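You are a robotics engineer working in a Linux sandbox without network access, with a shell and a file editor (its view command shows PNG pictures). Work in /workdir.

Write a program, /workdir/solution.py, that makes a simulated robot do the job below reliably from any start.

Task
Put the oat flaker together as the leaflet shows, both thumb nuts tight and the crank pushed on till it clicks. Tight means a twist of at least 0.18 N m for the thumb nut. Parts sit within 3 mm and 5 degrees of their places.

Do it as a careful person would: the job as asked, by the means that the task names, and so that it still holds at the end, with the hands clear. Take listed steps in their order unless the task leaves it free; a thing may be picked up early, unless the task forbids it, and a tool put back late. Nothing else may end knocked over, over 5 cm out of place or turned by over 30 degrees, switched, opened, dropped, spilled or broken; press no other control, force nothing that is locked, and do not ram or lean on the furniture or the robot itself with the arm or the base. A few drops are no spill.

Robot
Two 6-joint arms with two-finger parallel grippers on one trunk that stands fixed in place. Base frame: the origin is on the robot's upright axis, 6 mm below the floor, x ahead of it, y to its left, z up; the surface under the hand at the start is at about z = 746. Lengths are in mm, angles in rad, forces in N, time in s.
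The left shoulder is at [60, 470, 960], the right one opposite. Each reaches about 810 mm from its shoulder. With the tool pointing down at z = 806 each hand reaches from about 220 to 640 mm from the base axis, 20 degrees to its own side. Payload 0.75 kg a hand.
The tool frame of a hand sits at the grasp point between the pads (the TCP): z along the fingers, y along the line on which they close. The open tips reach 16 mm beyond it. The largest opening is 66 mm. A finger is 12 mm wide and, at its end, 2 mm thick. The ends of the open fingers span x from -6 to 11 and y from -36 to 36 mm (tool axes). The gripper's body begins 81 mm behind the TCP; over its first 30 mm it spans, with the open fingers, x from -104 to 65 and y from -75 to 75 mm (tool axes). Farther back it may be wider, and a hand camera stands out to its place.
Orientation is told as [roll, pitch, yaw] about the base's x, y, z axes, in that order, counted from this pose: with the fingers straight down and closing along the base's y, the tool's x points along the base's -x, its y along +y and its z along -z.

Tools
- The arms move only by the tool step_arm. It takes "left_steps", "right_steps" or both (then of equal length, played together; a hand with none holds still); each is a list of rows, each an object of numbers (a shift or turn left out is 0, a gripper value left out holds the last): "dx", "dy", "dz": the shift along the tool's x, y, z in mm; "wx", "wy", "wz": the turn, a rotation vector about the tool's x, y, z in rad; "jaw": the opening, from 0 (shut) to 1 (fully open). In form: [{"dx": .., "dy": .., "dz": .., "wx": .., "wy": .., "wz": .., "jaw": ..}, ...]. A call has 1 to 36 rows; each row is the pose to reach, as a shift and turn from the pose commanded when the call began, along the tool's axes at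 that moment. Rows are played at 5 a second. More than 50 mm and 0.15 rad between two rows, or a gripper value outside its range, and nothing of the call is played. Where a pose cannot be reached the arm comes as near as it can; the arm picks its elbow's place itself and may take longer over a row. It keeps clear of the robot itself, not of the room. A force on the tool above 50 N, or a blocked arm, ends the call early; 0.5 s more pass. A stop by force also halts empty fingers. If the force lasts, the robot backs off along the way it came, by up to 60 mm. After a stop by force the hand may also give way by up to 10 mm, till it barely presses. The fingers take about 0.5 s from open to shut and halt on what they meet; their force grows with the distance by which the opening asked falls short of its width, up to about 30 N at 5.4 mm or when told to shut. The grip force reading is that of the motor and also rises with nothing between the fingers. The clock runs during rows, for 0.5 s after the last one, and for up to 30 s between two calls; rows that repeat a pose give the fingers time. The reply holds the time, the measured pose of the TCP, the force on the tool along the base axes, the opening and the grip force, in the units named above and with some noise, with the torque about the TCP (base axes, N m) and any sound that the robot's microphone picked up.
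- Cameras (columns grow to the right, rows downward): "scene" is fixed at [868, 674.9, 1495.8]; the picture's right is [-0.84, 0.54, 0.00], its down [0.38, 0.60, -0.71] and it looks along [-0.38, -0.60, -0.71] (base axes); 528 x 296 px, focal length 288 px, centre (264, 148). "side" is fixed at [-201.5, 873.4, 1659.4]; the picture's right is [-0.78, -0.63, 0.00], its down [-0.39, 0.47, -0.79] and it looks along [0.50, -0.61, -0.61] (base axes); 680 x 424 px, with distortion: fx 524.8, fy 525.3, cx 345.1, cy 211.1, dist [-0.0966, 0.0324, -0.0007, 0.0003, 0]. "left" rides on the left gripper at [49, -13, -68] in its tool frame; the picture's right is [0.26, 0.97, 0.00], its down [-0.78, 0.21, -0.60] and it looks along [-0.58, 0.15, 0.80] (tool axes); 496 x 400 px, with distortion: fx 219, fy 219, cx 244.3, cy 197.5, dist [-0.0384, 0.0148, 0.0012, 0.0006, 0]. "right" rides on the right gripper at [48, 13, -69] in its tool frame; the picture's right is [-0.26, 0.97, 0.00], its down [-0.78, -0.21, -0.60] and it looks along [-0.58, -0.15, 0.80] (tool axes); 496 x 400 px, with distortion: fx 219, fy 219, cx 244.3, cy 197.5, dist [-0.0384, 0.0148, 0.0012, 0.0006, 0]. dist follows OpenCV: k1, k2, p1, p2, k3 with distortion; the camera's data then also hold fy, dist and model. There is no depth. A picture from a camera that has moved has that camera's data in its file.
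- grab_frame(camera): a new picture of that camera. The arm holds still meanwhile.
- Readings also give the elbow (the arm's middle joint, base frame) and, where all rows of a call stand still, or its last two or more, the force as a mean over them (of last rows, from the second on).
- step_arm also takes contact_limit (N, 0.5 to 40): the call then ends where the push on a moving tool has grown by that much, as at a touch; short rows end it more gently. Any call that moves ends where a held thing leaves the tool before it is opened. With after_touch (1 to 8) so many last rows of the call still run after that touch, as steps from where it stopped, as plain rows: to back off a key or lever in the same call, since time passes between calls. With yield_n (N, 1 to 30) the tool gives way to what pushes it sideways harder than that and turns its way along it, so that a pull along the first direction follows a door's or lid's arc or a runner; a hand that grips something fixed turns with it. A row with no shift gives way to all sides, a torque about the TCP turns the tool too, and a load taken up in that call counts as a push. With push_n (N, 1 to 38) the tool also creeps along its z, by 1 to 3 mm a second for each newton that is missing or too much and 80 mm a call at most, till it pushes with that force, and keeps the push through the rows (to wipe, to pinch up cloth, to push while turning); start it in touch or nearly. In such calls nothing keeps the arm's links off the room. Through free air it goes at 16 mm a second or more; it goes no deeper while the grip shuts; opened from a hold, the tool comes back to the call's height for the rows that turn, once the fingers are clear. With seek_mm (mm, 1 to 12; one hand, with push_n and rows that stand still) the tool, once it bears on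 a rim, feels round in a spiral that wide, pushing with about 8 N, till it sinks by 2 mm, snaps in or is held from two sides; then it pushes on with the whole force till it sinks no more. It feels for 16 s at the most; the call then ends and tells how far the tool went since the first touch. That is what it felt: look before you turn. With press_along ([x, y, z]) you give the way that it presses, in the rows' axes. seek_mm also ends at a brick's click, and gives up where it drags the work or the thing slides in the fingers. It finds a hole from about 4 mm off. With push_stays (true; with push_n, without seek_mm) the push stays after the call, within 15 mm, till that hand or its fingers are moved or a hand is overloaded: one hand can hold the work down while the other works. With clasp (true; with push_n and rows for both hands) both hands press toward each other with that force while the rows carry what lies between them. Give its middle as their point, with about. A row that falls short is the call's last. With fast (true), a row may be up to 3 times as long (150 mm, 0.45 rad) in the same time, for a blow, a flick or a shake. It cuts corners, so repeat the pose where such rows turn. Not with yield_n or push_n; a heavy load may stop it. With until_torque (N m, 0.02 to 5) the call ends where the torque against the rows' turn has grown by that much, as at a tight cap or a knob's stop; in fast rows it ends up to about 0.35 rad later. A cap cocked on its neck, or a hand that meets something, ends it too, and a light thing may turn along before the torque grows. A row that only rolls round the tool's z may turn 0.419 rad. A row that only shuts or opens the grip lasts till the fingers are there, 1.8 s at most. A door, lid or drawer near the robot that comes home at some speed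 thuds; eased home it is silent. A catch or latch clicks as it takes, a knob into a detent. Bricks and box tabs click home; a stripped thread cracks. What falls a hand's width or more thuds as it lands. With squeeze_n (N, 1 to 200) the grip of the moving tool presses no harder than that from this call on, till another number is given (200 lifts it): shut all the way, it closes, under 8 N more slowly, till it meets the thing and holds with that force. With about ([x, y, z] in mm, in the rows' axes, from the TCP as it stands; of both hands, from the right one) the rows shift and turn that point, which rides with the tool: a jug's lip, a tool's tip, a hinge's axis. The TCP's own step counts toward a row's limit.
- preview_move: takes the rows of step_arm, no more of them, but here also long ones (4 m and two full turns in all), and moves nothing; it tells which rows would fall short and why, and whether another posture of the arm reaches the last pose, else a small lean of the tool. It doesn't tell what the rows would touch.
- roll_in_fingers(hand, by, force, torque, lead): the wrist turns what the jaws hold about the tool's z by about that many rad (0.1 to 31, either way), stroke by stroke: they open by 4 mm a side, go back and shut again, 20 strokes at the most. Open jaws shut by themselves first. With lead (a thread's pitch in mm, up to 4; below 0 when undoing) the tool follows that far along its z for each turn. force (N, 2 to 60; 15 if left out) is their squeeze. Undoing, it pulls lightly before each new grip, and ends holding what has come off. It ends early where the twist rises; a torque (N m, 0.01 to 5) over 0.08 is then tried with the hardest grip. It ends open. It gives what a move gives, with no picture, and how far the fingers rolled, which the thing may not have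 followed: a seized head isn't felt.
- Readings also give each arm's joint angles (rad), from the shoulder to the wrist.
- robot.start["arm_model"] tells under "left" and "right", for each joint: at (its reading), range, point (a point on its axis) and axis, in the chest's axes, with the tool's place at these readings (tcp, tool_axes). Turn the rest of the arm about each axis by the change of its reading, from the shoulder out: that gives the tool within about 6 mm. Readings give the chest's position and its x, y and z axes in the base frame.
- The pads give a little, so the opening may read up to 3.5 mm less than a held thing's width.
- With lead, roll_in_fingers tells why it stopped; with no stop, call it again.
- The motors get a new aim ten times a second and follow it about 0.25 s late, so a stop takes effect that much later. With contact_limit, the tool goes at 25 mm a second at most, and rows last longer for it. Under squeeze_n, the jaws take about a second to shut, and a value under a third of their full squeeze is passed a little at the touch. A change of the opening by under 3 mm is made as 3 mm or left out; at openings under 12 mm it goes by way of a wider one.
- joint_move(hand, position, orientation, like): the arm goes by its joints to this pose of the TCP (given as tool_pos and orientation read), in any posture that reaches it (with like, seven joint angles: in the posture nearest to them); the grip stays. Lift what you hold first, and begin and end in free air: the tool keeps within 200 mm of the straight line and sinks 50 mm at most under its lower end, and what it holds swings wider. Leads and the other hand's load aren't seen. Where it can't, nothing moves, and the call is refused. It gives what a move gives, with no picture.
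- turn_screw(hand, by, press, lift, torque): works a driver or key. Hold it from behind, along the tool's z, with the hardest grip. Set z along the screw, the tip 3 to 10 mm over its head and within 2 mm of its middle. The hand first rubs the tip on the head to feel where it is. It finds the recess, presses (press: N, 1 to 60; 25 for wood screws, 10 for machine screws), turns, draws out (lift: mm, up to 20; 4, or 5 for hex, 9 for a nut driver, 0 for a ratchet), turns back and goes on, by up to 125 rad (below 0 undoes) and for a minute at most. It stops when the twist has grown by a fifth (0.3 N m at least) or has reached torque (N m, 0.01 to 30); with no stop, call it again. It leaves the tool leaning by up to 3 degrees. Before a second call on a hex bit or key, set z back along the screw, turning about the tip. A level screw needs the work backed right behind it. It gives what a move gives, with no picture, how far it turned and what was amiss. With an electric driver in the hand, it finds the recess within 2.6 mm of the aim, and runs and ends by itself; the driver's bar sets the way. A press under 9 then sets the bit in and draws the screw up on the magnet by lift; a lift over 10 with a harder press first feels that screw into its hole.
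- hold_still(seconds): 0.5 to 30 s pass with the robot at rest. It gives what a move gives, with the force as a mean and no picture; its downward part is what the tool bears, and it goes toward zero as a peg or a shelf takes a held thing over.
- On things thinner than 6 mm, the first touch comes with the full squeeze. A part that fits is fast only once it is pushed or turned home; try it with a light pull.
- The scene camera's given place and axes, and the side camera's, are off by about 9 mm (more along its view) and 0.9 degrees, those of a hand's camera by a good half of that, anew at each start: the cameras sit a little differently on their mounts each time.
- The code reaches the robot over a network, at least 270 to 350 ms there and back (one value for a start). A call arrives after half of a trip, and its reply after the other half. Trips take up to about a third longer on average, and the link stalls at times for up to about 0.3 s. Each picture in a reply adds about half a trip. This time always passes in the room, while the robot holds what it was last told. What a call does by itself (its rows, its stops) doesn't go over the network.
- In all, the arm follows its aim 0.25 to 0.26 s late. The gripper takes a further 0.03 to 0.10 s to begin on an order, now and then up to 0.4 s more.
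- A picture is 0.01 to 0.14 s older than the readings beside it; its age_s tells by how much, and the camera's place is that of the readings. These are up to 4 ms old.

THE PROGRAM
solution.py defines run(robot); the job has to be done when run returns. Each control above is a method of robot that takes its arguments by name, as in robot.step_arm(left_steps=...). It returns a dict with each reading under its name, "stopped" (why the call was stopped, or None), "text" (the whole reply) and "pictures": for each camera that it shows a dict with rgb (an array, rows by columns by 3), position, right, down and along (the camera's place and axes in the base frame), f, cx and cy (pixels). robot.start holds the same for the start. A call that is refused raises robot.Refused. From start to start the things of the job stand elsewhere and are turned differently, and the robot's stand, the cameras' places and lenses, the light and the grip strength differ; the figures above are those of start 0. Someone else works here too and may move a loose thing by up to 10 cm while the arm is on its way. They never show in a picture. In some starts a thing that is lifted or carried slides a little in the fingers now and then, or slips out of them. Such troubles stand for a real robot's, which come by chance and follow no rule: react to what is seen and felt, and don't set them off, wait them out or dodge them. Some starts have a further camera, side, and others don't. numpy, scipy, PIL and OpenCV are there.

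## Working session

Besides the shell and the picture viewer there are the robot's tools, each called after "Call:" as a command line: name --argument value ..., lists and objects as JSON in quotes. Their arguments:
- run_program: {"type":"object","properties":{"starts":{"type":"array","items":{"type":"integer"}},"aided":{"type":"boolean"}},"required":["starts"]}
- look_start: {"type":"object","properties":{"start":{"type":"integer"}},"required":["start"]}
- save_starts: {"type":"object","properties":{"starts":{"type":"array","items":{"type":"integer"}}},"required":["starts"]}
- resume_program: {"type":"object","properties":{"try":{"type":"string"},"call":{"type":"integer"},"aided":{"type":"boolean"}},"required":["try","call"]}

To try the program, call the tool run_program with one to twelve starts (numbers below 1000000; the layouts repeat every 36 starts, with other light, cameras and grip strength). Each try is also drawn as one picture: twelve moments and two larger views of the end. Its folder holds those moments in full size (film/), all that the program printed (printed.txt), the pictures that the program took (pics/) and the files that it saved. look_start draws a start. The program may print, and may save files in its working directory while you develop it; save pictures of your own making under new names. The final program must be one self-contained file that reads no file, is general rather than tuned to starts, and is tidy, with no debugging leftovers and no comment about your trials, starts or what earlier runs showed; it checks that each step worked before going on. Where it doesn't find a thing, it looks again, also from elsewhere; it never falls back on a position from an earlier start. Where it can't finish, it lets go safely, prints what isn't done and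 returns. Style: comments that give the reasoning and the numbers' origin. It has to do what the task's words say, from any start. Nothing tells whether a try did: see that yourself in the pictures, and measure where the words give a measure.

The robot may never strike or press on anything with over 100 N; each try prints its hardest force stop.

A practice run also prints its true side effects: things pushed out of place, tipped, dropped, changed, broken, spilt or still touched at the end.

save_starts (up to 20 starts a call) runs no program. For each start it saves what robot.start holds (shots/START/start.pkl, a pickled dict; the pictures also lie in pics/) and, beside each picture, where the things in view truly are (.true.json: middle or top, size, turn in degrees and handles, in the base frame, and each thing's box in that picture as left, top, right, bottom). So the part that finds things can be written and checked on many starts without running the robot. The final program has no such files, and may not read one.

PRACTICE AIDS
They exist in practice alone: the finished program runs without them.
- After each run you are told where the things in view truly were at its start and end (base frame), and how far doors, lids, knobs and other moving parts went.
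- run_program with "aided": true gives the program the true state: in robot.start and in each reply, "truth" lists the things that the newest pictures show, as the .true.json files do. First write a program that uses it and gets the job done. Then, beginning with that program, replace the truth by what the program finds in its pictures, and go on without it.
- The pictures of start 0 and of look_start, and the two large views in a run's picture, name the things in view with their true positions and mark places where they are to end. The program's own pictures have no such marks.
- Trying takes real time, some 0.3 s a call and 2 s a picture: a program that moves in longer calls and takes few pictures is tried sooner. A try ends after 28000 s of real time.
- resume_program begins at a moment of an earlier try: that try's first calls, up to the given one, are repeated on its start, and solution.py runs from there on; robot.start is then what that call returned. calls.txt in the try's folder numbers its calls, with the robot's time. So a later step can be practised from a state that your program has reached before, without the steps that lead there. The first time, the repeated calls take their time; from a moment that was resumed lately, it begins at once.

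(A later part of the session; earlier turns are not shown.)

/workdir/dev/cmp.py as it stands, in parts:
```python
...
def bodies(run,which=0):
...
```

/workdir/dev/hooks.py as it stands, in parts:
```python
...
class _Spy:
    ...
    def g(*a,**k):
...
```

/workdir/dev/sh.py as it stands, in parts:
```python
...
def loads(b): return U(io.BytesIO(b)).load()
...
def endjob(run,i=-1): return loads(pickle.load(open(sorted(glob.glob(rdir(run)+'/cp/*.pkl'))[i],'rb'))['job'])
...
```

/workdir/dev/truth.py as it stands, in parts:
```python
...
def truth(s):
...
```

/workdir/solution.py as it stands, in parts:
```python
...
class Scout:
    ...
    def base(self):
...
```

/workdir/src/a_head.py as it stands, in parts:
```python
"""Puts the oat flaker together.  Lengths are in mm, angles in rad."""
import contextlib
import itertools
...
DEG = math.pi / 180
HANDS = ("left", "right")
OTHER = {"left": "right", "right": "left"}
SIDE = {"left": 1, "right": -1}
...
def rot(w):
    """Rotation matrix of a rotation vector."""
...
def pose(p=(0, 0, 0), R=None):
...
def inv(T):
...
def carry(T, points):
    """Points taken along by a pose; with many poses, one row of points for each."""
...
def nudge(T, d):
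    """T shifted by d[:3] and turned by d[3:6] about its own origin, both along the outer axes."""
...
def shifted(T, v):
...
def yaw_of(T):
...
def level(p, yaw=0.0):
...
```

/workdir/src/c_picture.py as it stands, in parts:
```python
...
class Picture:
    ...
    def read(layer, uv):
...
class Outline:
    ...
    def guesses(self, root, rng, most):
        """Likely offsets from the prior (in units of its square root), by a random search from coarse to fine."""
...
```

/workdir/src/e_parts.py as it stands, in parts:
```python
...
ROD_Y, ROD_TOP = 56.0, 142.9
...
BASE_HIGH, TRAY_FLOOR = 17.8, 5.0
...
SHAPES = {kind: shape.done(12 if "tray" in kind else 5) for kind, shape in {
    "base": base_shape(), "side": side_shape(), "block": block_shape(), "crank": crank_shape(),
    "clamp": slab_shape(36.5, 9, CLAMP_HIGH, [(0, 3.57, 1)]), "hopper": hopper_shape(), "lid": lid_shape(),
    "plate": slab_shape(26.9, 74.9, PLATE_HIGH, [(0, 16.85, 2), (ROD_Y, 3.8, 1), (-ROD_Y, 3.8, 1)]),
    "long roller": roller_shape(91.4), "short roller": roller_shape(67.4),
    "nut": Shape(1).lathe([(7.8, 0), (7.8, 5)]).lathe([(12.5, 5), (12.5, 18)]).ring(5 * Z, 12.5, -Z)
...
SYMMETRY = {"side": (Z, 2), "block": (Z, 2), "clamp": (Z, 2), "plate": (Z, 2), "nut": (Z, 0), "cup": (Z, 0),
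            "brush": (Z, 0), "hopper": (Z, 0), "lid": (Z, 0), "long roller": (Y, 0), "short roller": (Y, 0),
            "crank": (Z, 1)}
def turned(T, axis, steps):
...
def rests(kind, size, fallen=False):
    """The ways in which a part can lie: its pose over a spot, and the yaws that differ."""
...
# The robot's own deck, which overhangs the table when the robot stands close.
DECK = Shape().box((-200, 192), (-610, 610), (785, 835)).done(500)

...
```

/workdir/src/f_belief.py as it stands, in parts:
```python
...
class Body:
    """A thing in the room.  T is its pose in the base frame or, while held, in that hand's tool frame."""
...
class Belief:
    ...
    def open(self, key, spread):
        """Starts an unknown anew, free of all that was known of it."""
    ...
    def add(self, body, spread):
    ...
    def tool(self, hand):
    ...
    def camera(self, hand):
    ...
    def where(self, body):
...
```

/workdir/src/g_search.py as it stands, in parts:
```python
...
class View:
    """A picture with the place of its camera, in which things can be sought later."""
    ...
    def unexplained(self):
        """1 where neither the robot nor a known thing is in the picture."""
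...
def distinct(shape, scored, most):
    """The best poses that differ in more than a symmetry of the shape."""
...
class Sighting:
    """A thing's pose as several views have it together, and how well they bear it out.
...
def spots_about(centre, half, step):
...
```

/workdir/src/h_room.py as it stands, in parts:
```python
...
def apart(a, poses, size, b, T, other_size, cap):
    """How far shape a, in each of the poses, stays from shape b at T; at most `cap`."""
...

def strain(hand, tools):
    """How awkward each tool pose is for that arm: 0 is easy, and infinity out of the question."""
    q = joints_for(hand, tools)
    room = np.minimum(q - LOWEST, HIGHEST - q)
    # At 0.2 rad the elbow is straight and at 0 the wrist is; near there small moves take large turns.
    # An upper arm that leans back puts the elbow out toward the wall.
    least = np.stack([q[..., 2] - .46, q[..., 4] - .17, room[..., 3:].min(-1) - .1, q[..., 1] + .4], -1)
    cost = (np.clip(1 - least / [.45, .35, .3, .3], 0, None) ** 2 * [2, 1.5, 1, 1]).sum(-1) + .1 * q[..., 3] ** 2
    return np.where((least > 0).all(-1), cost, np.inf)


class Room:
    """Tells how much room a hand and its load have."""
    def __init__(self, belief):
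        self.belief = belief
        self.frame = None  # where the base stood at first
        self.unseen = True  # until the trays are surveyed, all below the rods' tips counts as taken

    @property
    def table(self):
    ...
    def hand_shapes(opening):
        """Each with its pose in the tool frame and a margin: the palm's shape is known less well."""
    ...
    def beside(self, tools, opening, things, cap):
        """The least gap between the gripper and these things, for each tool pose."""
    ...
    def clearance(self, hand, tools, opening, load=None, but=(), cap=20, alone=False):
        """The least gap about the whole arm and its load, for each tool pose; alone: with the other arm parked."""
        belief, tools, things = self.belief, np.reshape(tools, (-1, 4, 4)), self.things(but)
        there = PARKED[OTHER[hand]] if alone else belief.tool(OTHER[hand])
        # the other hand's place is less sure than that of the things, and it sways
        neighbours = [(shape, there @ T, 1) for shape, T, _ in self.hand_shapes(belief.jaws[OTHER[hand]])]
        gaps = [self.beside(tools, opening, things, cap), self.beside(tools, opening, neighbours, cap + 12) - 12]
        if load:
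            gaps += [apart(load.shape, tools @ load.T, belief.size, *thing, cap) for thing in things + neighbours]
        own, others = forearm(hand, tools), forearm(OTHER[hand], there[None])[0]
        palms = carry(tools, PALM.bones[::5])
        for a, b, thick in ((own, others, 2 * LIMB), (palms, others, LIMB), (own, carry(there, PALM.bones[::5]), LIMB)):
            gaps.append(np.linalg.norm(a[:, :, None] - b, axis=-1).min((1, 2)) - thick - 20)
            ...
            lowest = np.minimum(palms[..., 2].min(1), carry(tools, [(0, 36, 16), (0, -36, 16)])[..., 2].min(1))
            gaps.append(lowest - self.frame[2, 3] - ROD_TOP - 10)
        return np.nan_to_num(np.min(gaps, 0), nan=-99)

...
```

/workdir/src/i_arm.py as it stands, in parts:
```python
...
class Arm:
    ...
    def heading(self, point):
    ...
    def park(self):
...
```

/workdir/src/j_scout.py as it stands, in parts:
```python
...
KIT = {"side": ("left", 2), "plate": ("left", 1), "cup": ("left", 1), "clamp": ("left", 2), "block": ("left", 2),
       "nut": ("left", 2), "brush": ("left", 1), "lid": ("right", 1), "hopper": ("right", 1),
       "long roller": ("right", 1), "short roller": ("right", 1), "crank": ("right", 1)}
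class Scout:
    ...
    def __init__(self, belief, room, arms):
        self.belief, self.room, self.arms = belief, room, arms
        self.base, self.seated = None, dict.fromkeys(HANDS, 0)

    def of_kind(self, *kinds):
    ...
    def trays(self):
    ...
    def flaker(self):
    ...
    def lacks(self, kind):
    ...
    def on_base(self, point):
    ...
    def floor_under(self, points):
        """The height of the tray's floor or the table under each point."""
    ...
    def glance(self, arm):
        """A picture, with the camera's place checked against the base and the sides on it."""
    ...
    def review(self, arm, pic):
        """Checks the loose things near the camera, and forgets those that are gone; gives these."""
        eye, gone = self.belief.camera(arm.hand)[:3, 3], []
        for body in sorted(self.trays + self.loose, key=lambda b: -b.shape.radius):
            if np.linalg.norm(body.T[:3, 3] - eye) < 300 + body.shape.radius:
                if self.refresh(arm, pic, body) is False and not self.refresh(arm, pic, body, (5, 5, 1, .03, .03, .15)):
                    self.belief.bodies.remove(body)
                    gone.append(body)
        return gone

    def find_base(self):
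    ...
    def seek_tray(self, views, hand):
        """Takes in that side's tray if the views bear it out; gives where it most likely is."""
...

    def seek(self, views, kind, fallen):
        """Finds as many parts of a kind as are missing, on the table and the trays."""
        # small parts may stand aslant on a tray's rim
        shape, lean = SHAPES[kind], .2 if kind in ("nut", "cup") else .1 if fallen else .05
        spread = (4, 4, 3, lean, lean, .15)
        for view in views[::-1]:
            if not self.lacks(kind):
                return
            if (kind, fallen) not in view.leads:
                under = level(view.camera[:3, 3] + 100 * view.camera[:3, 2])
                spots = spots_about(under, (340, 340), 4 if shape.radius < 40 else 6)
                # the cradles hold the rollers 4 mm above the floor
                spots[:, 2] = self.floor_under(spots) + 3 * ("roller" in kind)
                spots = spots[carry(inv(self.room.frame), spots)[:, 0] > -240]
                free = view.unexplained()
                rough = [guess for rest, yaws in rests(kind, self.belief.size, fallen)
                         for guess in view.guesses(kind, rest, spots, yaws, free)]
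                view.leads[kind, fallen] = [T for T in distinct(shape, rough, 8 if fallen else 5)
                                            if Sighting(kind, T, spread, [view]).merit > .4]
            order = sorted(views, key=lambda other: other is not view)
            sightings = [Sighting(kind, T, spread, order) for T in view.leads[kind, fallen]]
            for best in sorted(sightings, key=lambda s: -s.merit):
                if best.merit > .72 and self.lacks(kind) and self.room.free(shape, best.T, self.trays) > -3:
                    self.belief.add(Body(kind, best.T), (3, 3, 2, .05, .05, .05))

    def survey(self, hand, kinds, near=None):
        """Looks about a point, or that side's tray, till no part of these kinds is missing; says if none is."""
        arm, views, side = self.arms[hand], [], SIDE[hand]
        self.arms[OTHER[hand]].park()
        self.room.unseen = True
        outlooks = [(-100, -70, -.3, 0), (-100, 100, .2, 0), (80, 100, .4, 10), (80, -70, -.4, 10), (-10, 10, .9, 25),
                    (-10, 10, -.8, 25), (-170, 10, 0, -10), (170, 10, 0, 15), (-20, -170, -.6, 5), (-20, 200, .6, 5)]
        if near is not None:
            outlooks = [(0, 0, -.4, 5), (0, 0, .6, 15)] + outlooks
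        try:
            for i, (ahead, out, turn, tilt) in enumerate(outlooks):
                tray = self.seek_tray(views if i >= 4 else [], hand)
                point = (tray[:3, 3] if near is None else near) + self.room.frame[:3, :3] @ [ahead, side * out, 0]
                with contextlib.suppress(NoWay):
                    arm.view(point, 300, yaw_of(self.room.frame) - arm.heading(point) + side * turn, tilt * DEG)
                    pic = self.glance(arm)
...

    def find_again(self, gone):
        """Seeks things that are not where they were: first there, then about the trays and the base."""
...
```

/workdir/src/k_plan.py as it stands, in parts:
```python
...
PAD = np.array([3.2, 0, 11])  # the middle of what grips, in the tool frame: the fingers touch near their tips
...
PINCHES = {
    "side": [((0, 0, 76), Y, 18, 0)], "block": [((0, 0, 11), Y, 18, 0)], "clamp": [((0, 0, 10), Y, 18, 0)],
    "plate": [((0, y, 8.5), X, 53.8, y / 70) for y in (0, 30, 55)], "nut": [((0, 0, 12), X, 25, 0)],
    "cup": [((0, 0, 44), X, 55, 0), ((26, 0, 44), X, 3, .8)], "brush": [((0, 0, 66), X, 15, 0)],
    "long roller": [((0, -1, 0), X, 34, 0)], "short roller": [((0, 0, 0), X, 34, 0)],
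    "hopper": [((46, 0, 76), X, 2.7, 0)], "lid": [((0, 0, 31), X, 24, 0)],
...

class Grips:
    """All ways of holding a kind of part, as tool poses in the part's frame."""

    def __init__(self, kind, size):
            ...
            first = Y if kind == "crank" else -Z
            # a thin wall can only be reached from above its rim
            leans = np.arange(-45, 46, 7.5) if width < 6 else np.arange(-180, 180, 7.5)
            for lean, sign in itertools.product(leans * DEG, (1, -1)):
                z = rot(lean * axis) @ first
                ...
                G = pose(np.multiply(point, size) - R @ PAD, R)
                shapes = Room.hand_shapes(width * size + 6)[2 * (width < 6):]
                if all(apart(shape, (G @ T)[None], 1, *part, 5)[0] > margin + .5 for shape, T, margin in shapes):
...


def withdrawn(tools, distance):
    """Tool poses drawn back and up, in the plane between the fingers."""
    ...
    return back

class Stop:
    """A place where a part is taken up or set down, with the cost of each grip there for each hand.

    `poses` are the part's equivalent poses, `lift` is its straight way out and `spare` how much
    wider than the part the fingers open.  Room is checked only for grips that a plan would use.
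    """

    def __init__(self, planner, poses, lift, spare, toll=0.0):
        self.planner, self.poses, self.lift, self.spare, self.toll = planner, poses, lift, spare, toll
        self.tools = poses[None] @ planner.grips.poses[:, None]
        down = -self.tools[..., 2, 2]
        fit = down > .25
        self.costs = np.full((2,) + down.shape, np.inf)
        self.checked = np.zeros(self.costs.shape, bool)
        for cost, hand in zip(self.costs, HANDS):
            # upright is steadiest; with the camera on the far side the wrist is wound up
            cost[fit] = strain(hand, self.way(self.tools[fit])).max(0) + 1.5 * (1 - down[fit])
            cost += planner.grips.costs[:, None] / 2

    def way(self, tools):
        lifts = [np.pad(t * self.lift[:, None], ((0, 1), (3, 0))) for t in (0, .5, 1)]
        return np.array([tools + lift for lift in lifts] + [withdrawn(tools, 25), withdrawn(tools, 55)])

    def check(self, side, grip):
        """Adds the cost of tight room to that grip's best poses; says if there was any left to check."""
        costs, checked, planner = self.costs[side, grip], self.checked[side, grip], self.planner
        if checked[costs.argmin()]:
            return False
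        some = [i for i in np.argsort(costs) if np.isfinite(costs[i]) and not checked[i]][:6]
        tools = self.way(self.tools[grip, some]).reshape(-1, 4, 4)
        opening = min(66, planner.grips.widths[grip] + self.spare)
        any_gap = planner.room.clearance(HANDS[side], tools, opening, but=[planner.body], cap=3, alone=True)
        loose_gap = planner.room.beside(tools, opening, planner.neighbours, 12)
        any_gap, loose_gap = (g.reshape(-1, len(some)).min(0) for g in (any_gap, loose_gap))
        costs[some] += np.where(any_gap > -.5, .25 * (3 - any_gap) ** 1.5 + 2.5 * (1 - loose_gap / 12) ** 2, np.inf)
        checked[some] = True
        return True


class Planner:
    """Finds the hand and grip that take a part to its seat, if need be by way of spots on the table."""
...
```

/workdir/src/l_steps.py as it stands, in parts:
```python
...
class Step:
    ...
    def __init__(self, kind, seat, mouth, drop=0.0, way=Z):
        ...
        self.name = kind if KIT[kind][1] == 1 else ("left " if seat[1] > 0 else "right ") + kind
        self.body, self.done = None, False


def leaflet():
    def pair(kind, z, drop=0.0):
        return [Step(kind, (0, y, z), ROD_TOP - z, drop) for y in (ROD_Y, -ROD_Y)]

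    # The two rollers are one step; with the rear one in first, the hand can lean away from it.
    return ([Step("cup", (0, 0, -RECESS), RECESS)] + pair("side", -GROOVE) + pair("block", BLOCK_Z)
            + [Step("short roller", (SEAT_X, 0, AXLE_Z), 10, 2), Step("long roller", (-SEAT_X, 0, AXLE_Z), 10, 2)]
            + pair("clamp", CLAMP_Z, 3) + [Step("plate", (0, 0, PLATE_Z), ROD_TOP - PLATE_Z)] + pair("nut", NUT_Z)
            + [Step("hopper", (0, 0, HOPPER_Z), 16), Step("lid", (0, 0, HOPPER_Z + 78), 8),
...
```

View /workdir/dev/m.png

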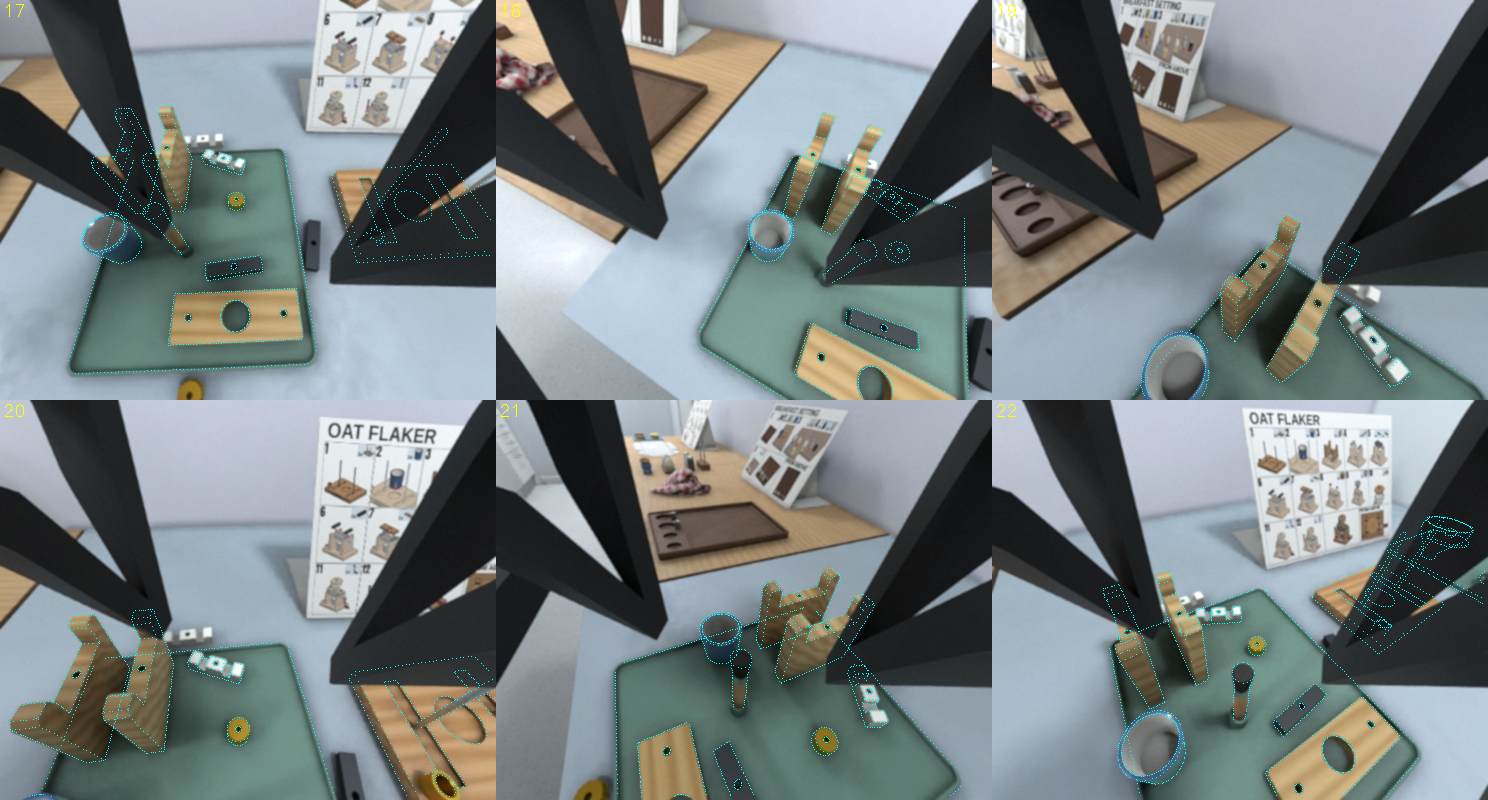

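```bash
cd /workdir/dev && cat > /tmp/s.py <<'EOF'
import sys; sys.path.insert(0,'/workdir/dev')
from truth import truth
import numpy as np
for s in range(36):
    out=[]
    for t in truth(s):
        c=np.array(t['centre']); sh=np.array([60,470*np.sign(c[1])]); d=c[:2]-sh; r=np.linalg.norm(d)
        if t['name'] in('bearing block','bearing clamp') and r>585:
            a=(t['yaw']+90-np.degrees(np.arctan2(d[1],d[0]))+90)%180-90   # long axis against radial
            out.append('%s r%d a%d'%(t['name'][8:],r,a))
        elif r>660: out.append('%s r%d'%(t['name'],r))
    print(s,'; '.join(out))
EOF
python /tmp/s.py
```

```text
0 block r624 a34
1 block r590 a-68
2 block r599 a25
3 block r670 a-63; thumb nut r665
4 block r649 a24; block r678 a29; clamp r587 a34
5 block r609 a31; block r600 a27
6 block r661 a23; block r687 a27
7 
8 
9 
10 
11 
12 
13 block r594 a20
14 
15 block r597 a28
16 block r597 a25; block r625 a30
17 
18 
19 
20 
21 block r624 a49
22 block r667 a24; block r696 a28; clamp r603 a33; thumb nut r687
23 
24 block r605 a-63; block r635 a37; clamp r604 a18
25 block r642 a28; block r674 a32
26 block r607 a24; block r611 a-42
27 block r628 a78
28 
29 
30 
31 block r677 a17; block r686 a27; clamp r599 a-70
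32 block r643 a31; block r638 a-54
33 
34 
35 
```

```bash
cd /workdir && python - <<'EOF'
import re
def sub(f,a,b,n=1):
    s=open(f).read(); assert s.count(a)>=1,(f,a); open(f,'w').write(s.replace(a,b,n))
# room
sub('src/h_room.py','''        self.unseen = True  # until the trays are surveyed, all below the rods' tips counts as taken
''','''        self.unseen = 170.0  # while parts are sought, all up to this height over the table counts as taken
''')
sub('src/h_room.py','gaps.append(lowest - self.frame[2, 3] - ROD_TOP - 10)','gaps.append(lowest - self.table - self.unseen)')
# scout
s=open('src/j_scout.py').read()
i=s.index('    def seek(self, views, kind, fallen):'); j=s.index('    def find_again')
s=s[:i]+'''    def seek(self, views, kind, fallen):
        """Finds as many parts of a kind as are missing, on the table and the trays; gives the doubtful ones."""
        # small parts may stand aslant on a tray's rim
        shape, lean = SHAPES[kind], .2 if kind in ("nut", "cup") else .1 if fallen else .05
        spread, hunches = (4, 4, 3, lean, lean, .15), []
        for view in views[::-1]:
            if not self.lacks(kind):
                break
            if (kind, fallen) not in view.leads:
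                under = level(view.camera[:3, 3] + 100 * view.camera[:3, 2])
                spots = spots_about(under, (340, 340), 4 if shape.radius < 40 else 6)
                # the cradles hold the rollers 4 mm above the floor
                spots[:, 2] = self.floor_under(spots) + 3 * ("roller" in kind)
                spots = spots[carry(inv(self.room.frame), spots)[:, 0] > -240]
                free = view.unexplained()
                rough = [guess for rest, yaws in rests(kind, self.belief.size, fallen)
                         for guess in view.guesses(kind, rest, spots, yaws, free)]
                view.leads[kind, fallen] = [T for T in distinct(shape, rough, 8 if fallen else 5)
                                            if Sighting(kind, T, spread, [view]).merit > .3]
            order = sorted(views, key=lambda other: other is not view)
            sightings = [Sighting(kind, T, spread, order) for T in view.leads[kind, fallen]]
            for best in sorted(sightings, key=lambda s: -s.merit):
                if best.merit > .4 and self.lacks(kind) and self.room.free(shape, best.T, self.trays) > -3:
                    if best.merit > .72:
                        self.belief.add(Body(kind, best.T), (3, 3, 2, .05, .05, .05))
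                    else:
                        hunches.append(best)
        return hunches

    def outlook(self, arm, point, distance, turn, tilt):
        """A view of the point from above all that is not yet found, in a list; none if there is no way."""
        self.room.unseen = 50 + max([SHAPES[kind].high[2] for kind in filter(self.lacks, KIT)], default=0)
        try:
            arm.view(point, distance, yaw_of(self.room.frame) - arm.heading(point) + SIDE[arm.hand] * turn, tilt * DEG)
        except NoWay:
            return []
        finally:
            self.room.unseen = 0
        pic = self.glance(arm)
        self.review(arm, pic)
        return [View(self.belief, arm.hand, pic)]

    def survey(self, hand, kinds, near=None):
        """Looks about a point, or that side's tray, till no part of these kinds is missing; says if none is."""
        arm, views, inspected = self.arms[hand], [], []
        self.arms[OTHER[hand]].park()
        outlooks = [(-100, -70, -.3, 0), (-100, 100, .2, 0), (80, 100, .4, 10), (80, -70, -.4, 10), (-10, 10, .9, 25),
                    (-10, 10, -.8, 25), (-170, 10, 0, -10), (170, 10, 0, 15), (-20, -170, -.6, 5), (-20, 200, .6, 5)]
        if near is not None:
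            outlooks = [(0, 0, -.4, 5), (0, 0, .6, 15)] + outlooks
        for i, (ahead, out, turn, tilt) in enumerate(outlooks):
            tray = self.seek_tray(views if i >= 4 else [], hand)
            point = (tray[:3, 3] if near is None else near) + self.room.frame[:3, :3] @ [ahead, SIDE[hand] * out, 0]
            views = views[-5:] + self.outlook(arm, point, 300, turn, tilt)
            if i >= 3:
                self.seek_tray(views, hand)
            if i < 1 or i < 6 and not self.of_kind(hand + " tray"):
                continue
            fallen = near is not None or i >= 7
            hunches = [hunch for kind in kinds for hunch in self.seek(views, kind, fallen)]
            for hunch in sorted(hunches, key=lambda h: -h.merit):
                point = hunch.T[:3, 3]
                if (self.lacks(hunch.kind) and self.room.free(SHAPES[hunch.kind], hunch.T, self.trays) > -3
                        and len(inspected) < i + 2 and all(np.linalg.norm(point - p) > 25 for p in inspected)):
                    inspected.append(point)
                    close = self.outlook(arm, point, 190, -.5, 5) + self.outlook(arm, point, 190, .5, 15)
                    for kind in kinds:
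                        self.seek(close, kind, fallen)
            if not any(map(self.lacks, kinds)):
                return True
        return False

'''+s[j:]
open('src/j_scout.py','w').write(s)
sub('src/e_parts.py','(-200, 192)','(-200, 185)')
EOF
sed -n '/def find_again/,$p' src/j_scout.py
```

```text
    def find_again(self, gone):
        """Seeks things that are not where they were: first there, then about the trays and the base."""
        last = np.r_[gone[0].T[:2, 3], self.room.table]
        hand = "left" if last[1] > 0 else "right"
        places = [(hand, last)] * (len(self.trays) == 2) + [(hand, None), (OTHER[hand], None)]
        for hand, near in places + [(hand, self.on_base(-BASE_HIGH * Z))]:
            if self.survey(hand, list(filter(self.lacks, KIT)), near):
                return
        raise Trouble("not to be seen: " + ", ".join(filter(self.lacks, KIT)))
```

```bash
cd /workdir && python - <<'EOF'
def sub(f,a,b,n=1):
    s=open(f).read(); assert s.count(a)>=1,(f,a); open(f,'w').write(s.replace(a,b,n))
f='src/j_scout.py'
s=open(f).read(); j=s.index('    def find_again')
s=s[:j]+'''    def find_again(self):
        """Seeks what is missing: first where something was lost, then about the trays and the base."""
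        places = [(KIT[kind][0], None) for kind in filter(self.lacks, KIT)][:1]
        if self.lost_at is not None and len(self.trays) == 2:
            places.insert(0, ("left" if self.lost_at[1] > 0 else "right", np.r_[self.lost_at[:2], self.room.table]))
        places += [(hand, self.on_base(-BASE_HIGH * Z)) for hand in HANDS] + [(hand, None) for hand in HANDS]
        for hand, near in places:
            if any(map(self.lacks, KIT)):
                self.survey(hand, list(filter(self.lacks, KIT)), near)
        self.lost_at = None

    def watch(self, arm, point):
        """Takes an idle arm's camera to where it sees the point from its own side of the flaker."""
        turn = yaw_of(self.base.T) - SIDE[arm.hand] * 75 * DEG - arm.heading(point)
        with contextlib.suppress(NoWay):
            arm.view(point, 230, turn, 45 * DEG)

'''
open(f,'w').write(s)
sub(f,'self.base, self.seated = None, dict.fromkeys(HANDS, 0)','self.base, self.lost_at, self.seated = None, None, dict.fromkeys(HANDS, 0)')
sub(f,'''        """Checks the loose things near the camera, and forgets those that are gone; gives these."""
        eye, gone = self.belief.camera(arm.hand)[:3, 3], []
''','''        """Checks the loose things near the camera, and forgets those that are gone."""
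        eye = self.belief.camera(arm.hand)[:3, 3]
''')
sub(f,'''                    self.belief.bodies.remove(body)
                    gone.append(body)
        return gone
''','''                    self.forget(body)

    def forget(self, body):
        self.lost_at = self.belief.where(body)[:3, 3]
        self.belief.bodies.remove(body)
''')
# planner
f='src/k_plan.py'
sub(f,'''"plate": [((0, y, 8.5), X, 53.8, y / 70) for y in (0, 30, 55)], "nut": [((0, 0, 12), X, 25, 0)],
''','''"plate": [((0, y, 8.5), X, 53.8, y / 70) for y in (0, 30, 55)] + [((21.9, 0, 8.5), X, 10.8, 2.5)],
    "nut": [((0, 0, 12), X, 25, 0)],
''')
sub(f,'''            # a thin wall can only be reached from above its rim
            leans = np.arange(-45, 46, 7.5) if width < 6 else np.arange(-180, 180, 7.5)
''','''            # the wall of a hollow can only be reached from above its rim
            wall = width < 12
            leans = np.arange(-45, 46, 7.5) if wall else np.arange(-180, 180, 7.5)
''')
sub(f,'[2 * (width < 6):]','[2 * wall:]')
s=open(f).read()
i=s.index('class Grips:'); j=s.index('def withdrawn')
s=s[:i]+'''def grips_for(kind, size):
    """All ways of holding a kind of part: the tool's pose in the part's frame, the width and the cost."""
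    found, part = [], (SHAPES[kind], np.eye(4), size)
    for point, axis, width, cost in PINCHES[kind]:
        first = Y if kind == "crank" else -Z
        # the wall of a hollow can only be reached from above its rim
        wall = width < 12
        leans = np.arange(-45, 46, 7.5) if wall else np.arange(-180, 180, 7.5)
        for lean, sign in itertools.product(leans * DEG, (1, -1)):
            z = rot(lean * axis) @ first
            R = np.c_[np.cross(sign * axis, z), sign * axis, z]
            G = pose(np.multiply(point, size) - R @ PAD, R)
            shapes = Room.hand_shapes(width * size + 6)[2 * wall:]
            if all(apart(shape, (G @ T)[None], 1, *part, 5)[0] > margin + .5 for shape, T, margin in shapes):
                found.append((G, width * size, cost))
    return found


'''+s[j:]
i=s.index('class Stop:')
s=s[:i]+'''class Stop:
    """A place where a part is taken up or set down, with the cost of each grip there for each hand.

    `poses` are the part's equivalent poses, `lift` is its straight way out and `spare` how much
    wider than the part the fingers open.  Room is checked only for grips that a plan would use.
    """

    def __init__(self, planner, poses, lift, spare, tolls=0.0):
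        self.planner, self.poses, self.lift, self.spare = planner, poses, lift, spare
        self.tools = poses[None] @ planner.grips[:, None]
        down = -self.tools[..., 2, 2]
        fit = down > .25
        self.costs = np.full((2,) + down.shape, np.inf)
        self.checked = np.zeros(self.costs.shape, bool)
        for cost, hand in zip(self.costs, HANDS):
            # upright is steadiest
            cost[fit] = strain(hand, self.way(self.tools[fit]), planner.slack).max(0) + 1.5 * (1 - down[fit])
            cost += planner.tolls[:, None] / 2 + tolls

    def way(self, tools):
        lifts = [np.pad(t * self.lift[:, None], ((0, 1), (3, 0))) for t in (0, .5, 1)]
        return np.array([tools + lift for lift in lifts] + [withdrawn(tools, 25), withdrawn(tools, 55)])

    def check(self, side, grip):
        """Adds the cost of tight room to that grip's best poses; says if there was any left to check."""
        costs, checked, planner = self.costs[side, grip], self.checked[side, grip], self.planner
        if checked[costs.argmin()] or costs.min() == np.inf:
            return False
        some = [i for i in np.argsort(costs) if np.isfinite(costs[i]) and not checked[i]][:6]
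        tools = self.way(self.tools[grip, some]).reshape(-1, 4, 4)
        opening = min(66, planner.widths[grip] + self.spare)
        any_gap = planner.room.clearance(HANDS[side], tools, opening, but=[planner.body], cap=3, alone=True)
        loose_gap = planner.room.beside(tools, opening, planner.neighbours, 12)
        any_gap, loose_gap = (g.reshape(-1, len(some)).min(0) for g in (any_gap, loose_gap))
        tight = .25 * (3 - any_gap) ** 1.5 + 2.5 * (1 - loose_gap / 12) ** 2
        costs[some] += np.where(any_gap > -.5 - 2 * planner.slack, tight, np.inf)
        checked[some] = True
        return True


class Planner:
    """Finds the hand and grip that take a part to its seat, if need be by way of spots on the table.

    For a part that is held there is only the grip it has, and the limits are taken less strictly.
    """

    REGRIP = 3.0  # the cost of setting a part down and taking it anew

    def __init__(self, scout, body):
        self.scout, self.room, self.body, self.size = scout, scout.room, body, scout.belief.size
        self.slack = bool(body.hand)
        grips = [(inv(body.T), scout.belief.jaws[body.hand], 0)] if body.hand else grips_for(body.kind, self.size)
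        self.grips, self.widths, self.tolls = (np.array(column) for column in zip(*grips))

    def stop_at(self, T, skews=(0,)):
        poses = np.array([turned(nudge(T, np.r_[0, 0, 0, a * DEG * Z]), *SYMMETRY[self.body.kind]) for a in skews])
        return Stop(self, poses.reshape(-1, 4, 4), 40 * Z, 10, np.repeat(np.abs(skews) / 8, poses.shape[1]))

    def seat(self, step):
        return Stop(self, *step.ends(self.scout), 4)

    def spots(self):
        """Free places on the table before the base, where both arms reach, and on the trays."""
        body, scout, found = self.body, self.scout, []
        ways = [way for way in rests(body.kind, self.size, True) if np.abs(way[0][2, :3]).max() > .99]
        fallen = np.abs(scout.belief.where(body)[2, :3] - ways[0][0][2, :3]).max() > .75
        points = carry(self.room.frame, [(-140, y, 0) for y in (0, 50, -50, 100, -100)]
                       + [(x, y, 0) for x in (-120, -40, 40) for y in (240, -240)])
        points[:, 2] = scout.floor_under(points)
        for point, (rest, yaws) in itertools.product(points, ways if fallen else ways[:1]):
            for yaw in np.arange(0, yaws[-1] + .01, 30 * DEG):
                T = level(point, yaw) @ rest
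                if self.room.free(body.shape, T, [body] + scout.trays) > 12 and self.room.free(body.shape, T, [body]) > 1:
                    found.append(self.stop_at(T))
        return found

    @classmethod
    def cheapest(cls, start, spots, goal):
        """The cost and the legs (from, to, hand's number, grip) of the best way, as far as costs are known."""
        holding, ways = start.costs.min(2), []
        there = np.array([spot.costs.min(2) for spot in spots])
        came, best = [], (np.inf, [])
        for _ in range(4 if spots else 1):
            total = holding + goal.costs.min(2)
            if total.min() < best[0]:
                grip, to, legs = np.unravel_index(total.argmin(), total.shape), goal, []
                for taken_at, put_with in zip(came[::-1], ways[::-1]):
                    legs.insert(0, (spots[taken_at[grip]], to, *grip))
                    to, grip = legs[0][0], np.unravel_index(put_with[taken_at[grip]], total.shape)
                best = total.min(), [(start, to, *grip)] + legs
            if spots:
                put = (holding + there).reshape(len(spots), -1)
                taken = there + put.min(1)[:, None, None] + cls.REGRIP
                ways.append(put.argmin(1))
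                came.append(taken.argmin(0))
                holding = taken.min(0)
        return best

    def first_leg(self, step):
        """The first move on the cheapest way of a part that lies in the room."""
        # closing fingers turn a light bar square to themselves
        skews = (0, 8, -8, 16, -16, 24, -24) if self.body.kind in ("block", "clamp") else (0,)
        start, goal, spots = self.stop_at(self.body.T, skews), self.seat(step), []
        while True:
            cost, legs = self.cheapest(start, spots, goal)
            if any(stop.check(side, grip) for *ends, side, grip in legs for stop in ends):
                continue
            if cost > self.REGRIP + .5 and not spots and (spots := self.spots()):
                continue
            if not legs:
                return None
            _, to, side, grip = legs[0]
            return Leg(cost, self.body, HANDS[side], start.tools[grip, start.costs[side, grip].argmin()],
                       self.grips[grip], self.widths[grip], None if to is goal else to.poses[0])

    def best_pose(self, stops):
        """The easiest pose at any of these stops for the part that is held; None if there is none."""
        side = HANDS.index(self.body.hand)
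        while stops:
            stop = min(stops, key=lambda s: s.costs[side, 0].min())
            if not stop.check(side, 0):
                costs = stop.costs[side, 0]
                return stop.poses[costs.argmin()] if costs.min() < np.inf else None
        return None


# `tool` is where the hand takes the part, `grip` how it then holds it, and `spot` None if it goes to its seat.
Leg = collections.namedtuple("Leg", "cost body hand tool grip width spot")

'''
open(f,'w').write(s)
sub('src/a_head.py','import contextlib','import collections\nimport contextlib')
sub('src/h_room.py','def strain(hand, tools):','def strain(hand, tools, slack=False):')
sub('src/h_room.py','np.where((least > 0).all(-1), cost, np.inf)','np.where((least > -.06 * slack).all(-1), cost, np.inf)')
sub('src/l_steps.py','''        self.body, self.done = None, False
''','''        self.body, self.done = None, False

    def place(self, scout):
        return scout.base.T @ pose(self.seat * scout.belief.size)

    def ends(self, scout):
        """The poses in which the part may be let go, and its straight way out from there."""
        way = scout.base.T[:3, :3] @ self.way
        symmetry = (Y, 0) if self.kind == "crank" else SYMMETRY[self.kind]
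        return turned(shifted(self.place(scout), way * self.drop), *symmetry), way * (self.mouth * scout.belief.size + 12)
''')
EOF
cat > dev/t14.py <<'EOF'
# dry planning of all steps (prep_*.pkl come from t17.py)
from t11 import *
for run in sys.argv[1:]:
    job=loads(open('/workdir/dev/prep_%s.pkl'%run,'rb').read()) if os.path.exists('/workdir/dev/prep_%s.pkl'%run) else endjob(run,0)
    sc=job.scout; B=job.belief; job.room.unseen=0; out=[]
    print(run,'base',sc.base.T[:3,3].round(),'MISSING',[k for k in KIT if sc.lacks(k)]); t0=time.time()
    for st in leaflet():
        cand=[b for b in sc.loose if b.kind==st.kind]
        if not cand or (st.kind=='crank' and not os.environ.get('CRANK')): continue
        t=time.time(); legs=[l for l in (Planner(sc,b).first_leg(st) for b in cand) if l]
        if legs:
            l=min(legs,key=lambda l:l.cost); b=l.body
            out.append('%s %.1f %s%s t%d%s'%(st.kind[:5],l.cost,l.hand[0],'' if l.spot is None else '>',math.acos(-l.tool[2,2])/DEG,' (%ds)'%(time.time()-t) if time.time()-t>3 else ''))
        else: out.append(st.kind+' NOWAY %s'%cand[0].T[:3,3].round()); b=cand[0]
        b.T=st.place(sc); b.fitted=True
    print('   ','; '.join(out),'| %.0fs'%(time.time()-t0))
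EOF
cd dev; (python t14.py 011_start{1,2,3,4,5} > /tmp/a.txt 2>&1 & python t14.py 011_start{7,8,9,10,14} > /tmp/b.txt 2>&1; wait; cat /tmp/a.txt /tmp/b.txt)
```

```text
011_start1 base [523.  26. 754.] MISSING ['clamp', 'block', 'nut']
Traceback (most recent call last):
  File "/workdir/dev/t14.py", line 10, in <module>
    t=time.time(); legs=[l for l in (Planner(sc,b).first_leg(st) for b in cand) if l]
                                    ^^^^^^^^^^^^^^^^^^^^^^^^^^^^^^^^^^^^^^^^^^^
  File "/workdir/dev/t14.py", line 10, in <genexpr>
    t=time.time(); legs=[l for l in (Planner(sc,b).first_leg(st) for b in cand) if l]
                                     ~~~~~~~~~~~~~~~~~~~~~~~^^^^
  File "/workdir/src/k_plan.py", line 148, in first_leg
    if any(stop.check(side, grip) for *ends, side, grip in legs for stop in ends):
       ~~~^^^^^^^^^^^^^^^^^^^^^^^^^^^^^^^^^^^^^^^^^^^^^^^^^^^^^^^^^^^^^^^^^^^^^^^
  File "/workdir/src/k_plan.py", line 148, in <genexpr>
    if any(stop.check(side, grip) for *ends, side, grip in legs for stop in ends):
           ~~~~~~~~~~^^^^^^^^^^^^
  File "/workdir/src/k_plan.py", line 75, in check
    loose_gap = planner.room.beside(tools, opening, planner.neighbours, 12)
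                                                    ^^^^^^^^^^^^^^^^^^
AttributeError: 'Planner' object has no attribute 'neighbours'
011_start7 base [486.  17. 763.] MISSING []
Traceback (most recent call last):
  File "/workdir/dev/t14.py", line 10, in <module>
    t=time.time(); legs=[l for l in (Planner(sc,b).first_leg(st) for b in cand) if l]
                                    ^^^^^^^^^^^^^^^^^^^^^^^^^^^^^^^^^^^^^^^^^^^
  File "/workdir/dev/t14.py", line 10, in <genexpr>
    t=time.time(); legs=[l for l in (Planner(sc,b).first_leg(st) for b in cand) if l]
                                     ~~~~~~~~~~~~~~~~~~~~~~~^^^^
  File "/workdir/src/k_plan.py", line 148, in first_leg
    if any(stop.check(side, grip) for *ends, side, grip in legs for stop in ends):
       ~~~^^^^^^^^^^^^^^^^^^^^^^^^^^^^^^^^^^^^^^^^^^^^^^^^^^^^^^^^^^^^^^^^^^^^^^^
  File "/workdir/src/k_plan.py", line 148, in <genexpr>
    if any(stop.check(side, grip) for *ends, side, grip in legs for stop in ends):
           ~~~~~~~~~~^^^^^^^^^^^^
  File "/workdir/src/k_plan.py", line 75, in check
    loose_gap = planner.room.beside(tools, opening, planner.neighbours, 12)
                                                    ^^^^^^^^^^^^^^^^^^
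AttributeError: 'Planner' object has no attribute 'neighbours'
```

```bash
cd /workdir && cat > dev/ed.py <<'EOF'
def sub(f,a,b,n=1):
    f='/workdir/src/'+f if '/' not in f else f
    s=open(f).read(); assert s.count(a)>=1,(f,a); open(f,'w').write(s.replace(a,b,n))
def between(f,a,b,new):
    """replace from the start of a up to the start of b (None: the end)"""
    f='/workdir/src/'+f if '/' not in f else f
    s=open(f).read(); i=s.index(a); j=len(s) if b is None else s.index(b,i); open(f,'w').write(s[:i]+new+s[j:])
EOF
cd dev; python - <<'EOF'
from ed import *
sub('k_plan.py','''zip(*grips))
''','''zip(*grips))
        self.neighbours = [(b.shape, b.T, self.size) for b in scout.loose if b is not body]
''')
EOF
(python t14.py 011_start{1,2,3,4,5} > /tmp/a.txt 2>&1 & python t14.py 011_start{7,8,9,10,14} > /tmp/b.txt 2>&1; wait; cat /tmp/a.txt /tmp/b.txt | tail -30)
```

```text
011_start1 base [523.  26. 754.] MISSING ['clamp', 'block', 'nut']
    cup 0.8 l t36; side 1.1 l t23; side 3.7 l> t0; block 0.3 l t22; short 0.5 r t6; long  0.5 r t7; clamp 0.8 l t23; plate 0.9 l t29; nut 0.1 l t12; hoppe 0.7 r t36; lid 0.9 r t43; brush 0.2 l t22 | 3s
011_start2 base [ 438. -135.  762.] MISSING []
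    cup 1.7 l t52; side 3.1 l> t0; side 3.0 l> t8; block 3.0 l> t0; block 3.2 l> t15; short 0.0 r t9; long  0.6 r t1; clamp 4.7 l> t15; clamp 4.1 l> t15; plate 4.6 l> t0; nut 0.6 l t32; nut 3.0 l> t2; hoppe 0.0 r t0; lid 0.0 r t6; brush 0.2 l t22 | 11s
011_start3 base [ 498. -111.  752.] MISSING []
    cup 2.1 l t45; side 3.4 l> t7; side 3.1 l> t7; block 3.7 l> t23; block NOWAY [654. 169. 733.]; short 0.1 r t3; long  0.6 r t2; clamp 4.5 l> t0; clamp 3.5 l> t0; plate 4.6 l> t3; nut 0.7 l t36; nut 3.9 l> t24; hoppe 0.0 r t5; lid 0.1 r t11; brush 0.2 l t22 | 10s
011_start4 base [ 486. -141.  755.] MISSING []
    cup 3.0 l t51; side 4.3 l> t15; side 3.1 l> t15; block 3.4 l> t22; block 3.7 l> t36; short 0.0 r t6; long  0.6 r t0; clamp 3.9 l> t22; clamp 3.4 l> t6; plate 1.9 r t22; nut 0.4 l t1; nut 3.0 l> t4; hoppe 0.0 r t1; lid 0.1 r t13; brush 0.4 l t29 | 7s
011_start5 base [485. -40. 770.] MISSING []
    cup 1.1 l t33; side 2.0 l t30; side 3.2 l> t0; block 0.5 l t29; block 7.8 l> t14; short 0.1 r t8; long  0.6 r t16; clamp 1.0 l t30; clamp 4.5 l> t1; plate 2.6 l t45; nut 0.2 l t17; nut 2.6 l t41; hoppe 0.2 r t22; lid 0.4 r t29; brush 0.2 l t22 | 8s
011_start7 base [486.  17. 763.] MISSING []
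    cup 1.1 l t37; side 0.5 l t22; side 3.5 l> t0; block 0.1 l t15; block 3.3 l> t0; short 0.3 r t6; long  0.5 r t1; clamp 1.4 l t22; clamp 3.8 l t52; plate 1.1 l t22; nut 1.0 l t15; nut 0.3 l t3; hoppe 0.4 r t29; lid 0.6 r t37; brush 0.2 l t22 | 8s
011_start8 base [535.  27. 767.] MISSING []
    cup 1.2 l t44; side 1.4 l t29; side 4.0 l> t0; block 0.8 l t22; block 4.7 l> t1; short 0.5 r t7; long  0.5 r t0; clamp 0.6 l t29; clamp 4.0 l> t0; plate 1.5 l t37; nut 0.2 l t17; nut 1.2 l t41; hoppe 0.8 r t36; lid 1.0 r t43; brush 0.2 l t22 | 5s
011_start9 base [498. -13. 769.] MISSING ['block']
    cup 1.1 l t38; side 1.8 l t27; side 3.4 l> t0; block NOWAY [439. 127. 746.]; short 0.2 r t7; long  0.5 r t0; clamp 2.1 l t29; clamp 3.5 l> t2; plate 1.5 l t37; nut 0.2 l t16; nut 1.3 l t38; hoppe 0.4 r t29; lid 0.5 r t27; brush 0.2 l t23 | 7s
011_start10 base [483.   7. 759.] MISSING ['nut']
    cup 0.8 l t29; side 1.2 l t30; side 3.4 l> t0; block 0.2 l t14; block 3.3 l> t7; short 0.2 r t7; long  0.5 r t0; clamp 2.3 l t22; clamp 5.2 l> t23; plate 0.9 l t22; nut 0.7 l t1; hoppe 0.4 r t21; lid 0.4 r t27; brush 0.2 l t22 | 7s
011_start14 base [ 398. -123.  755.] MISSING []
    cup 1.9 l t46; side 2.6 l t52; side 3.0 l> t0; block 1.2 l t44; block 3.4 r t38; short 0.0 r t9; long  0.6 r t7; clamp 1.2 r t37; clamp 2.1 r t29; plate 4.5 r t14; nut 0.4 l t17; nut 3.2 l t47; hoppe 0.0 r t1; lid 0.0 r t1; brush 0.2 l t22 | 10s
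```

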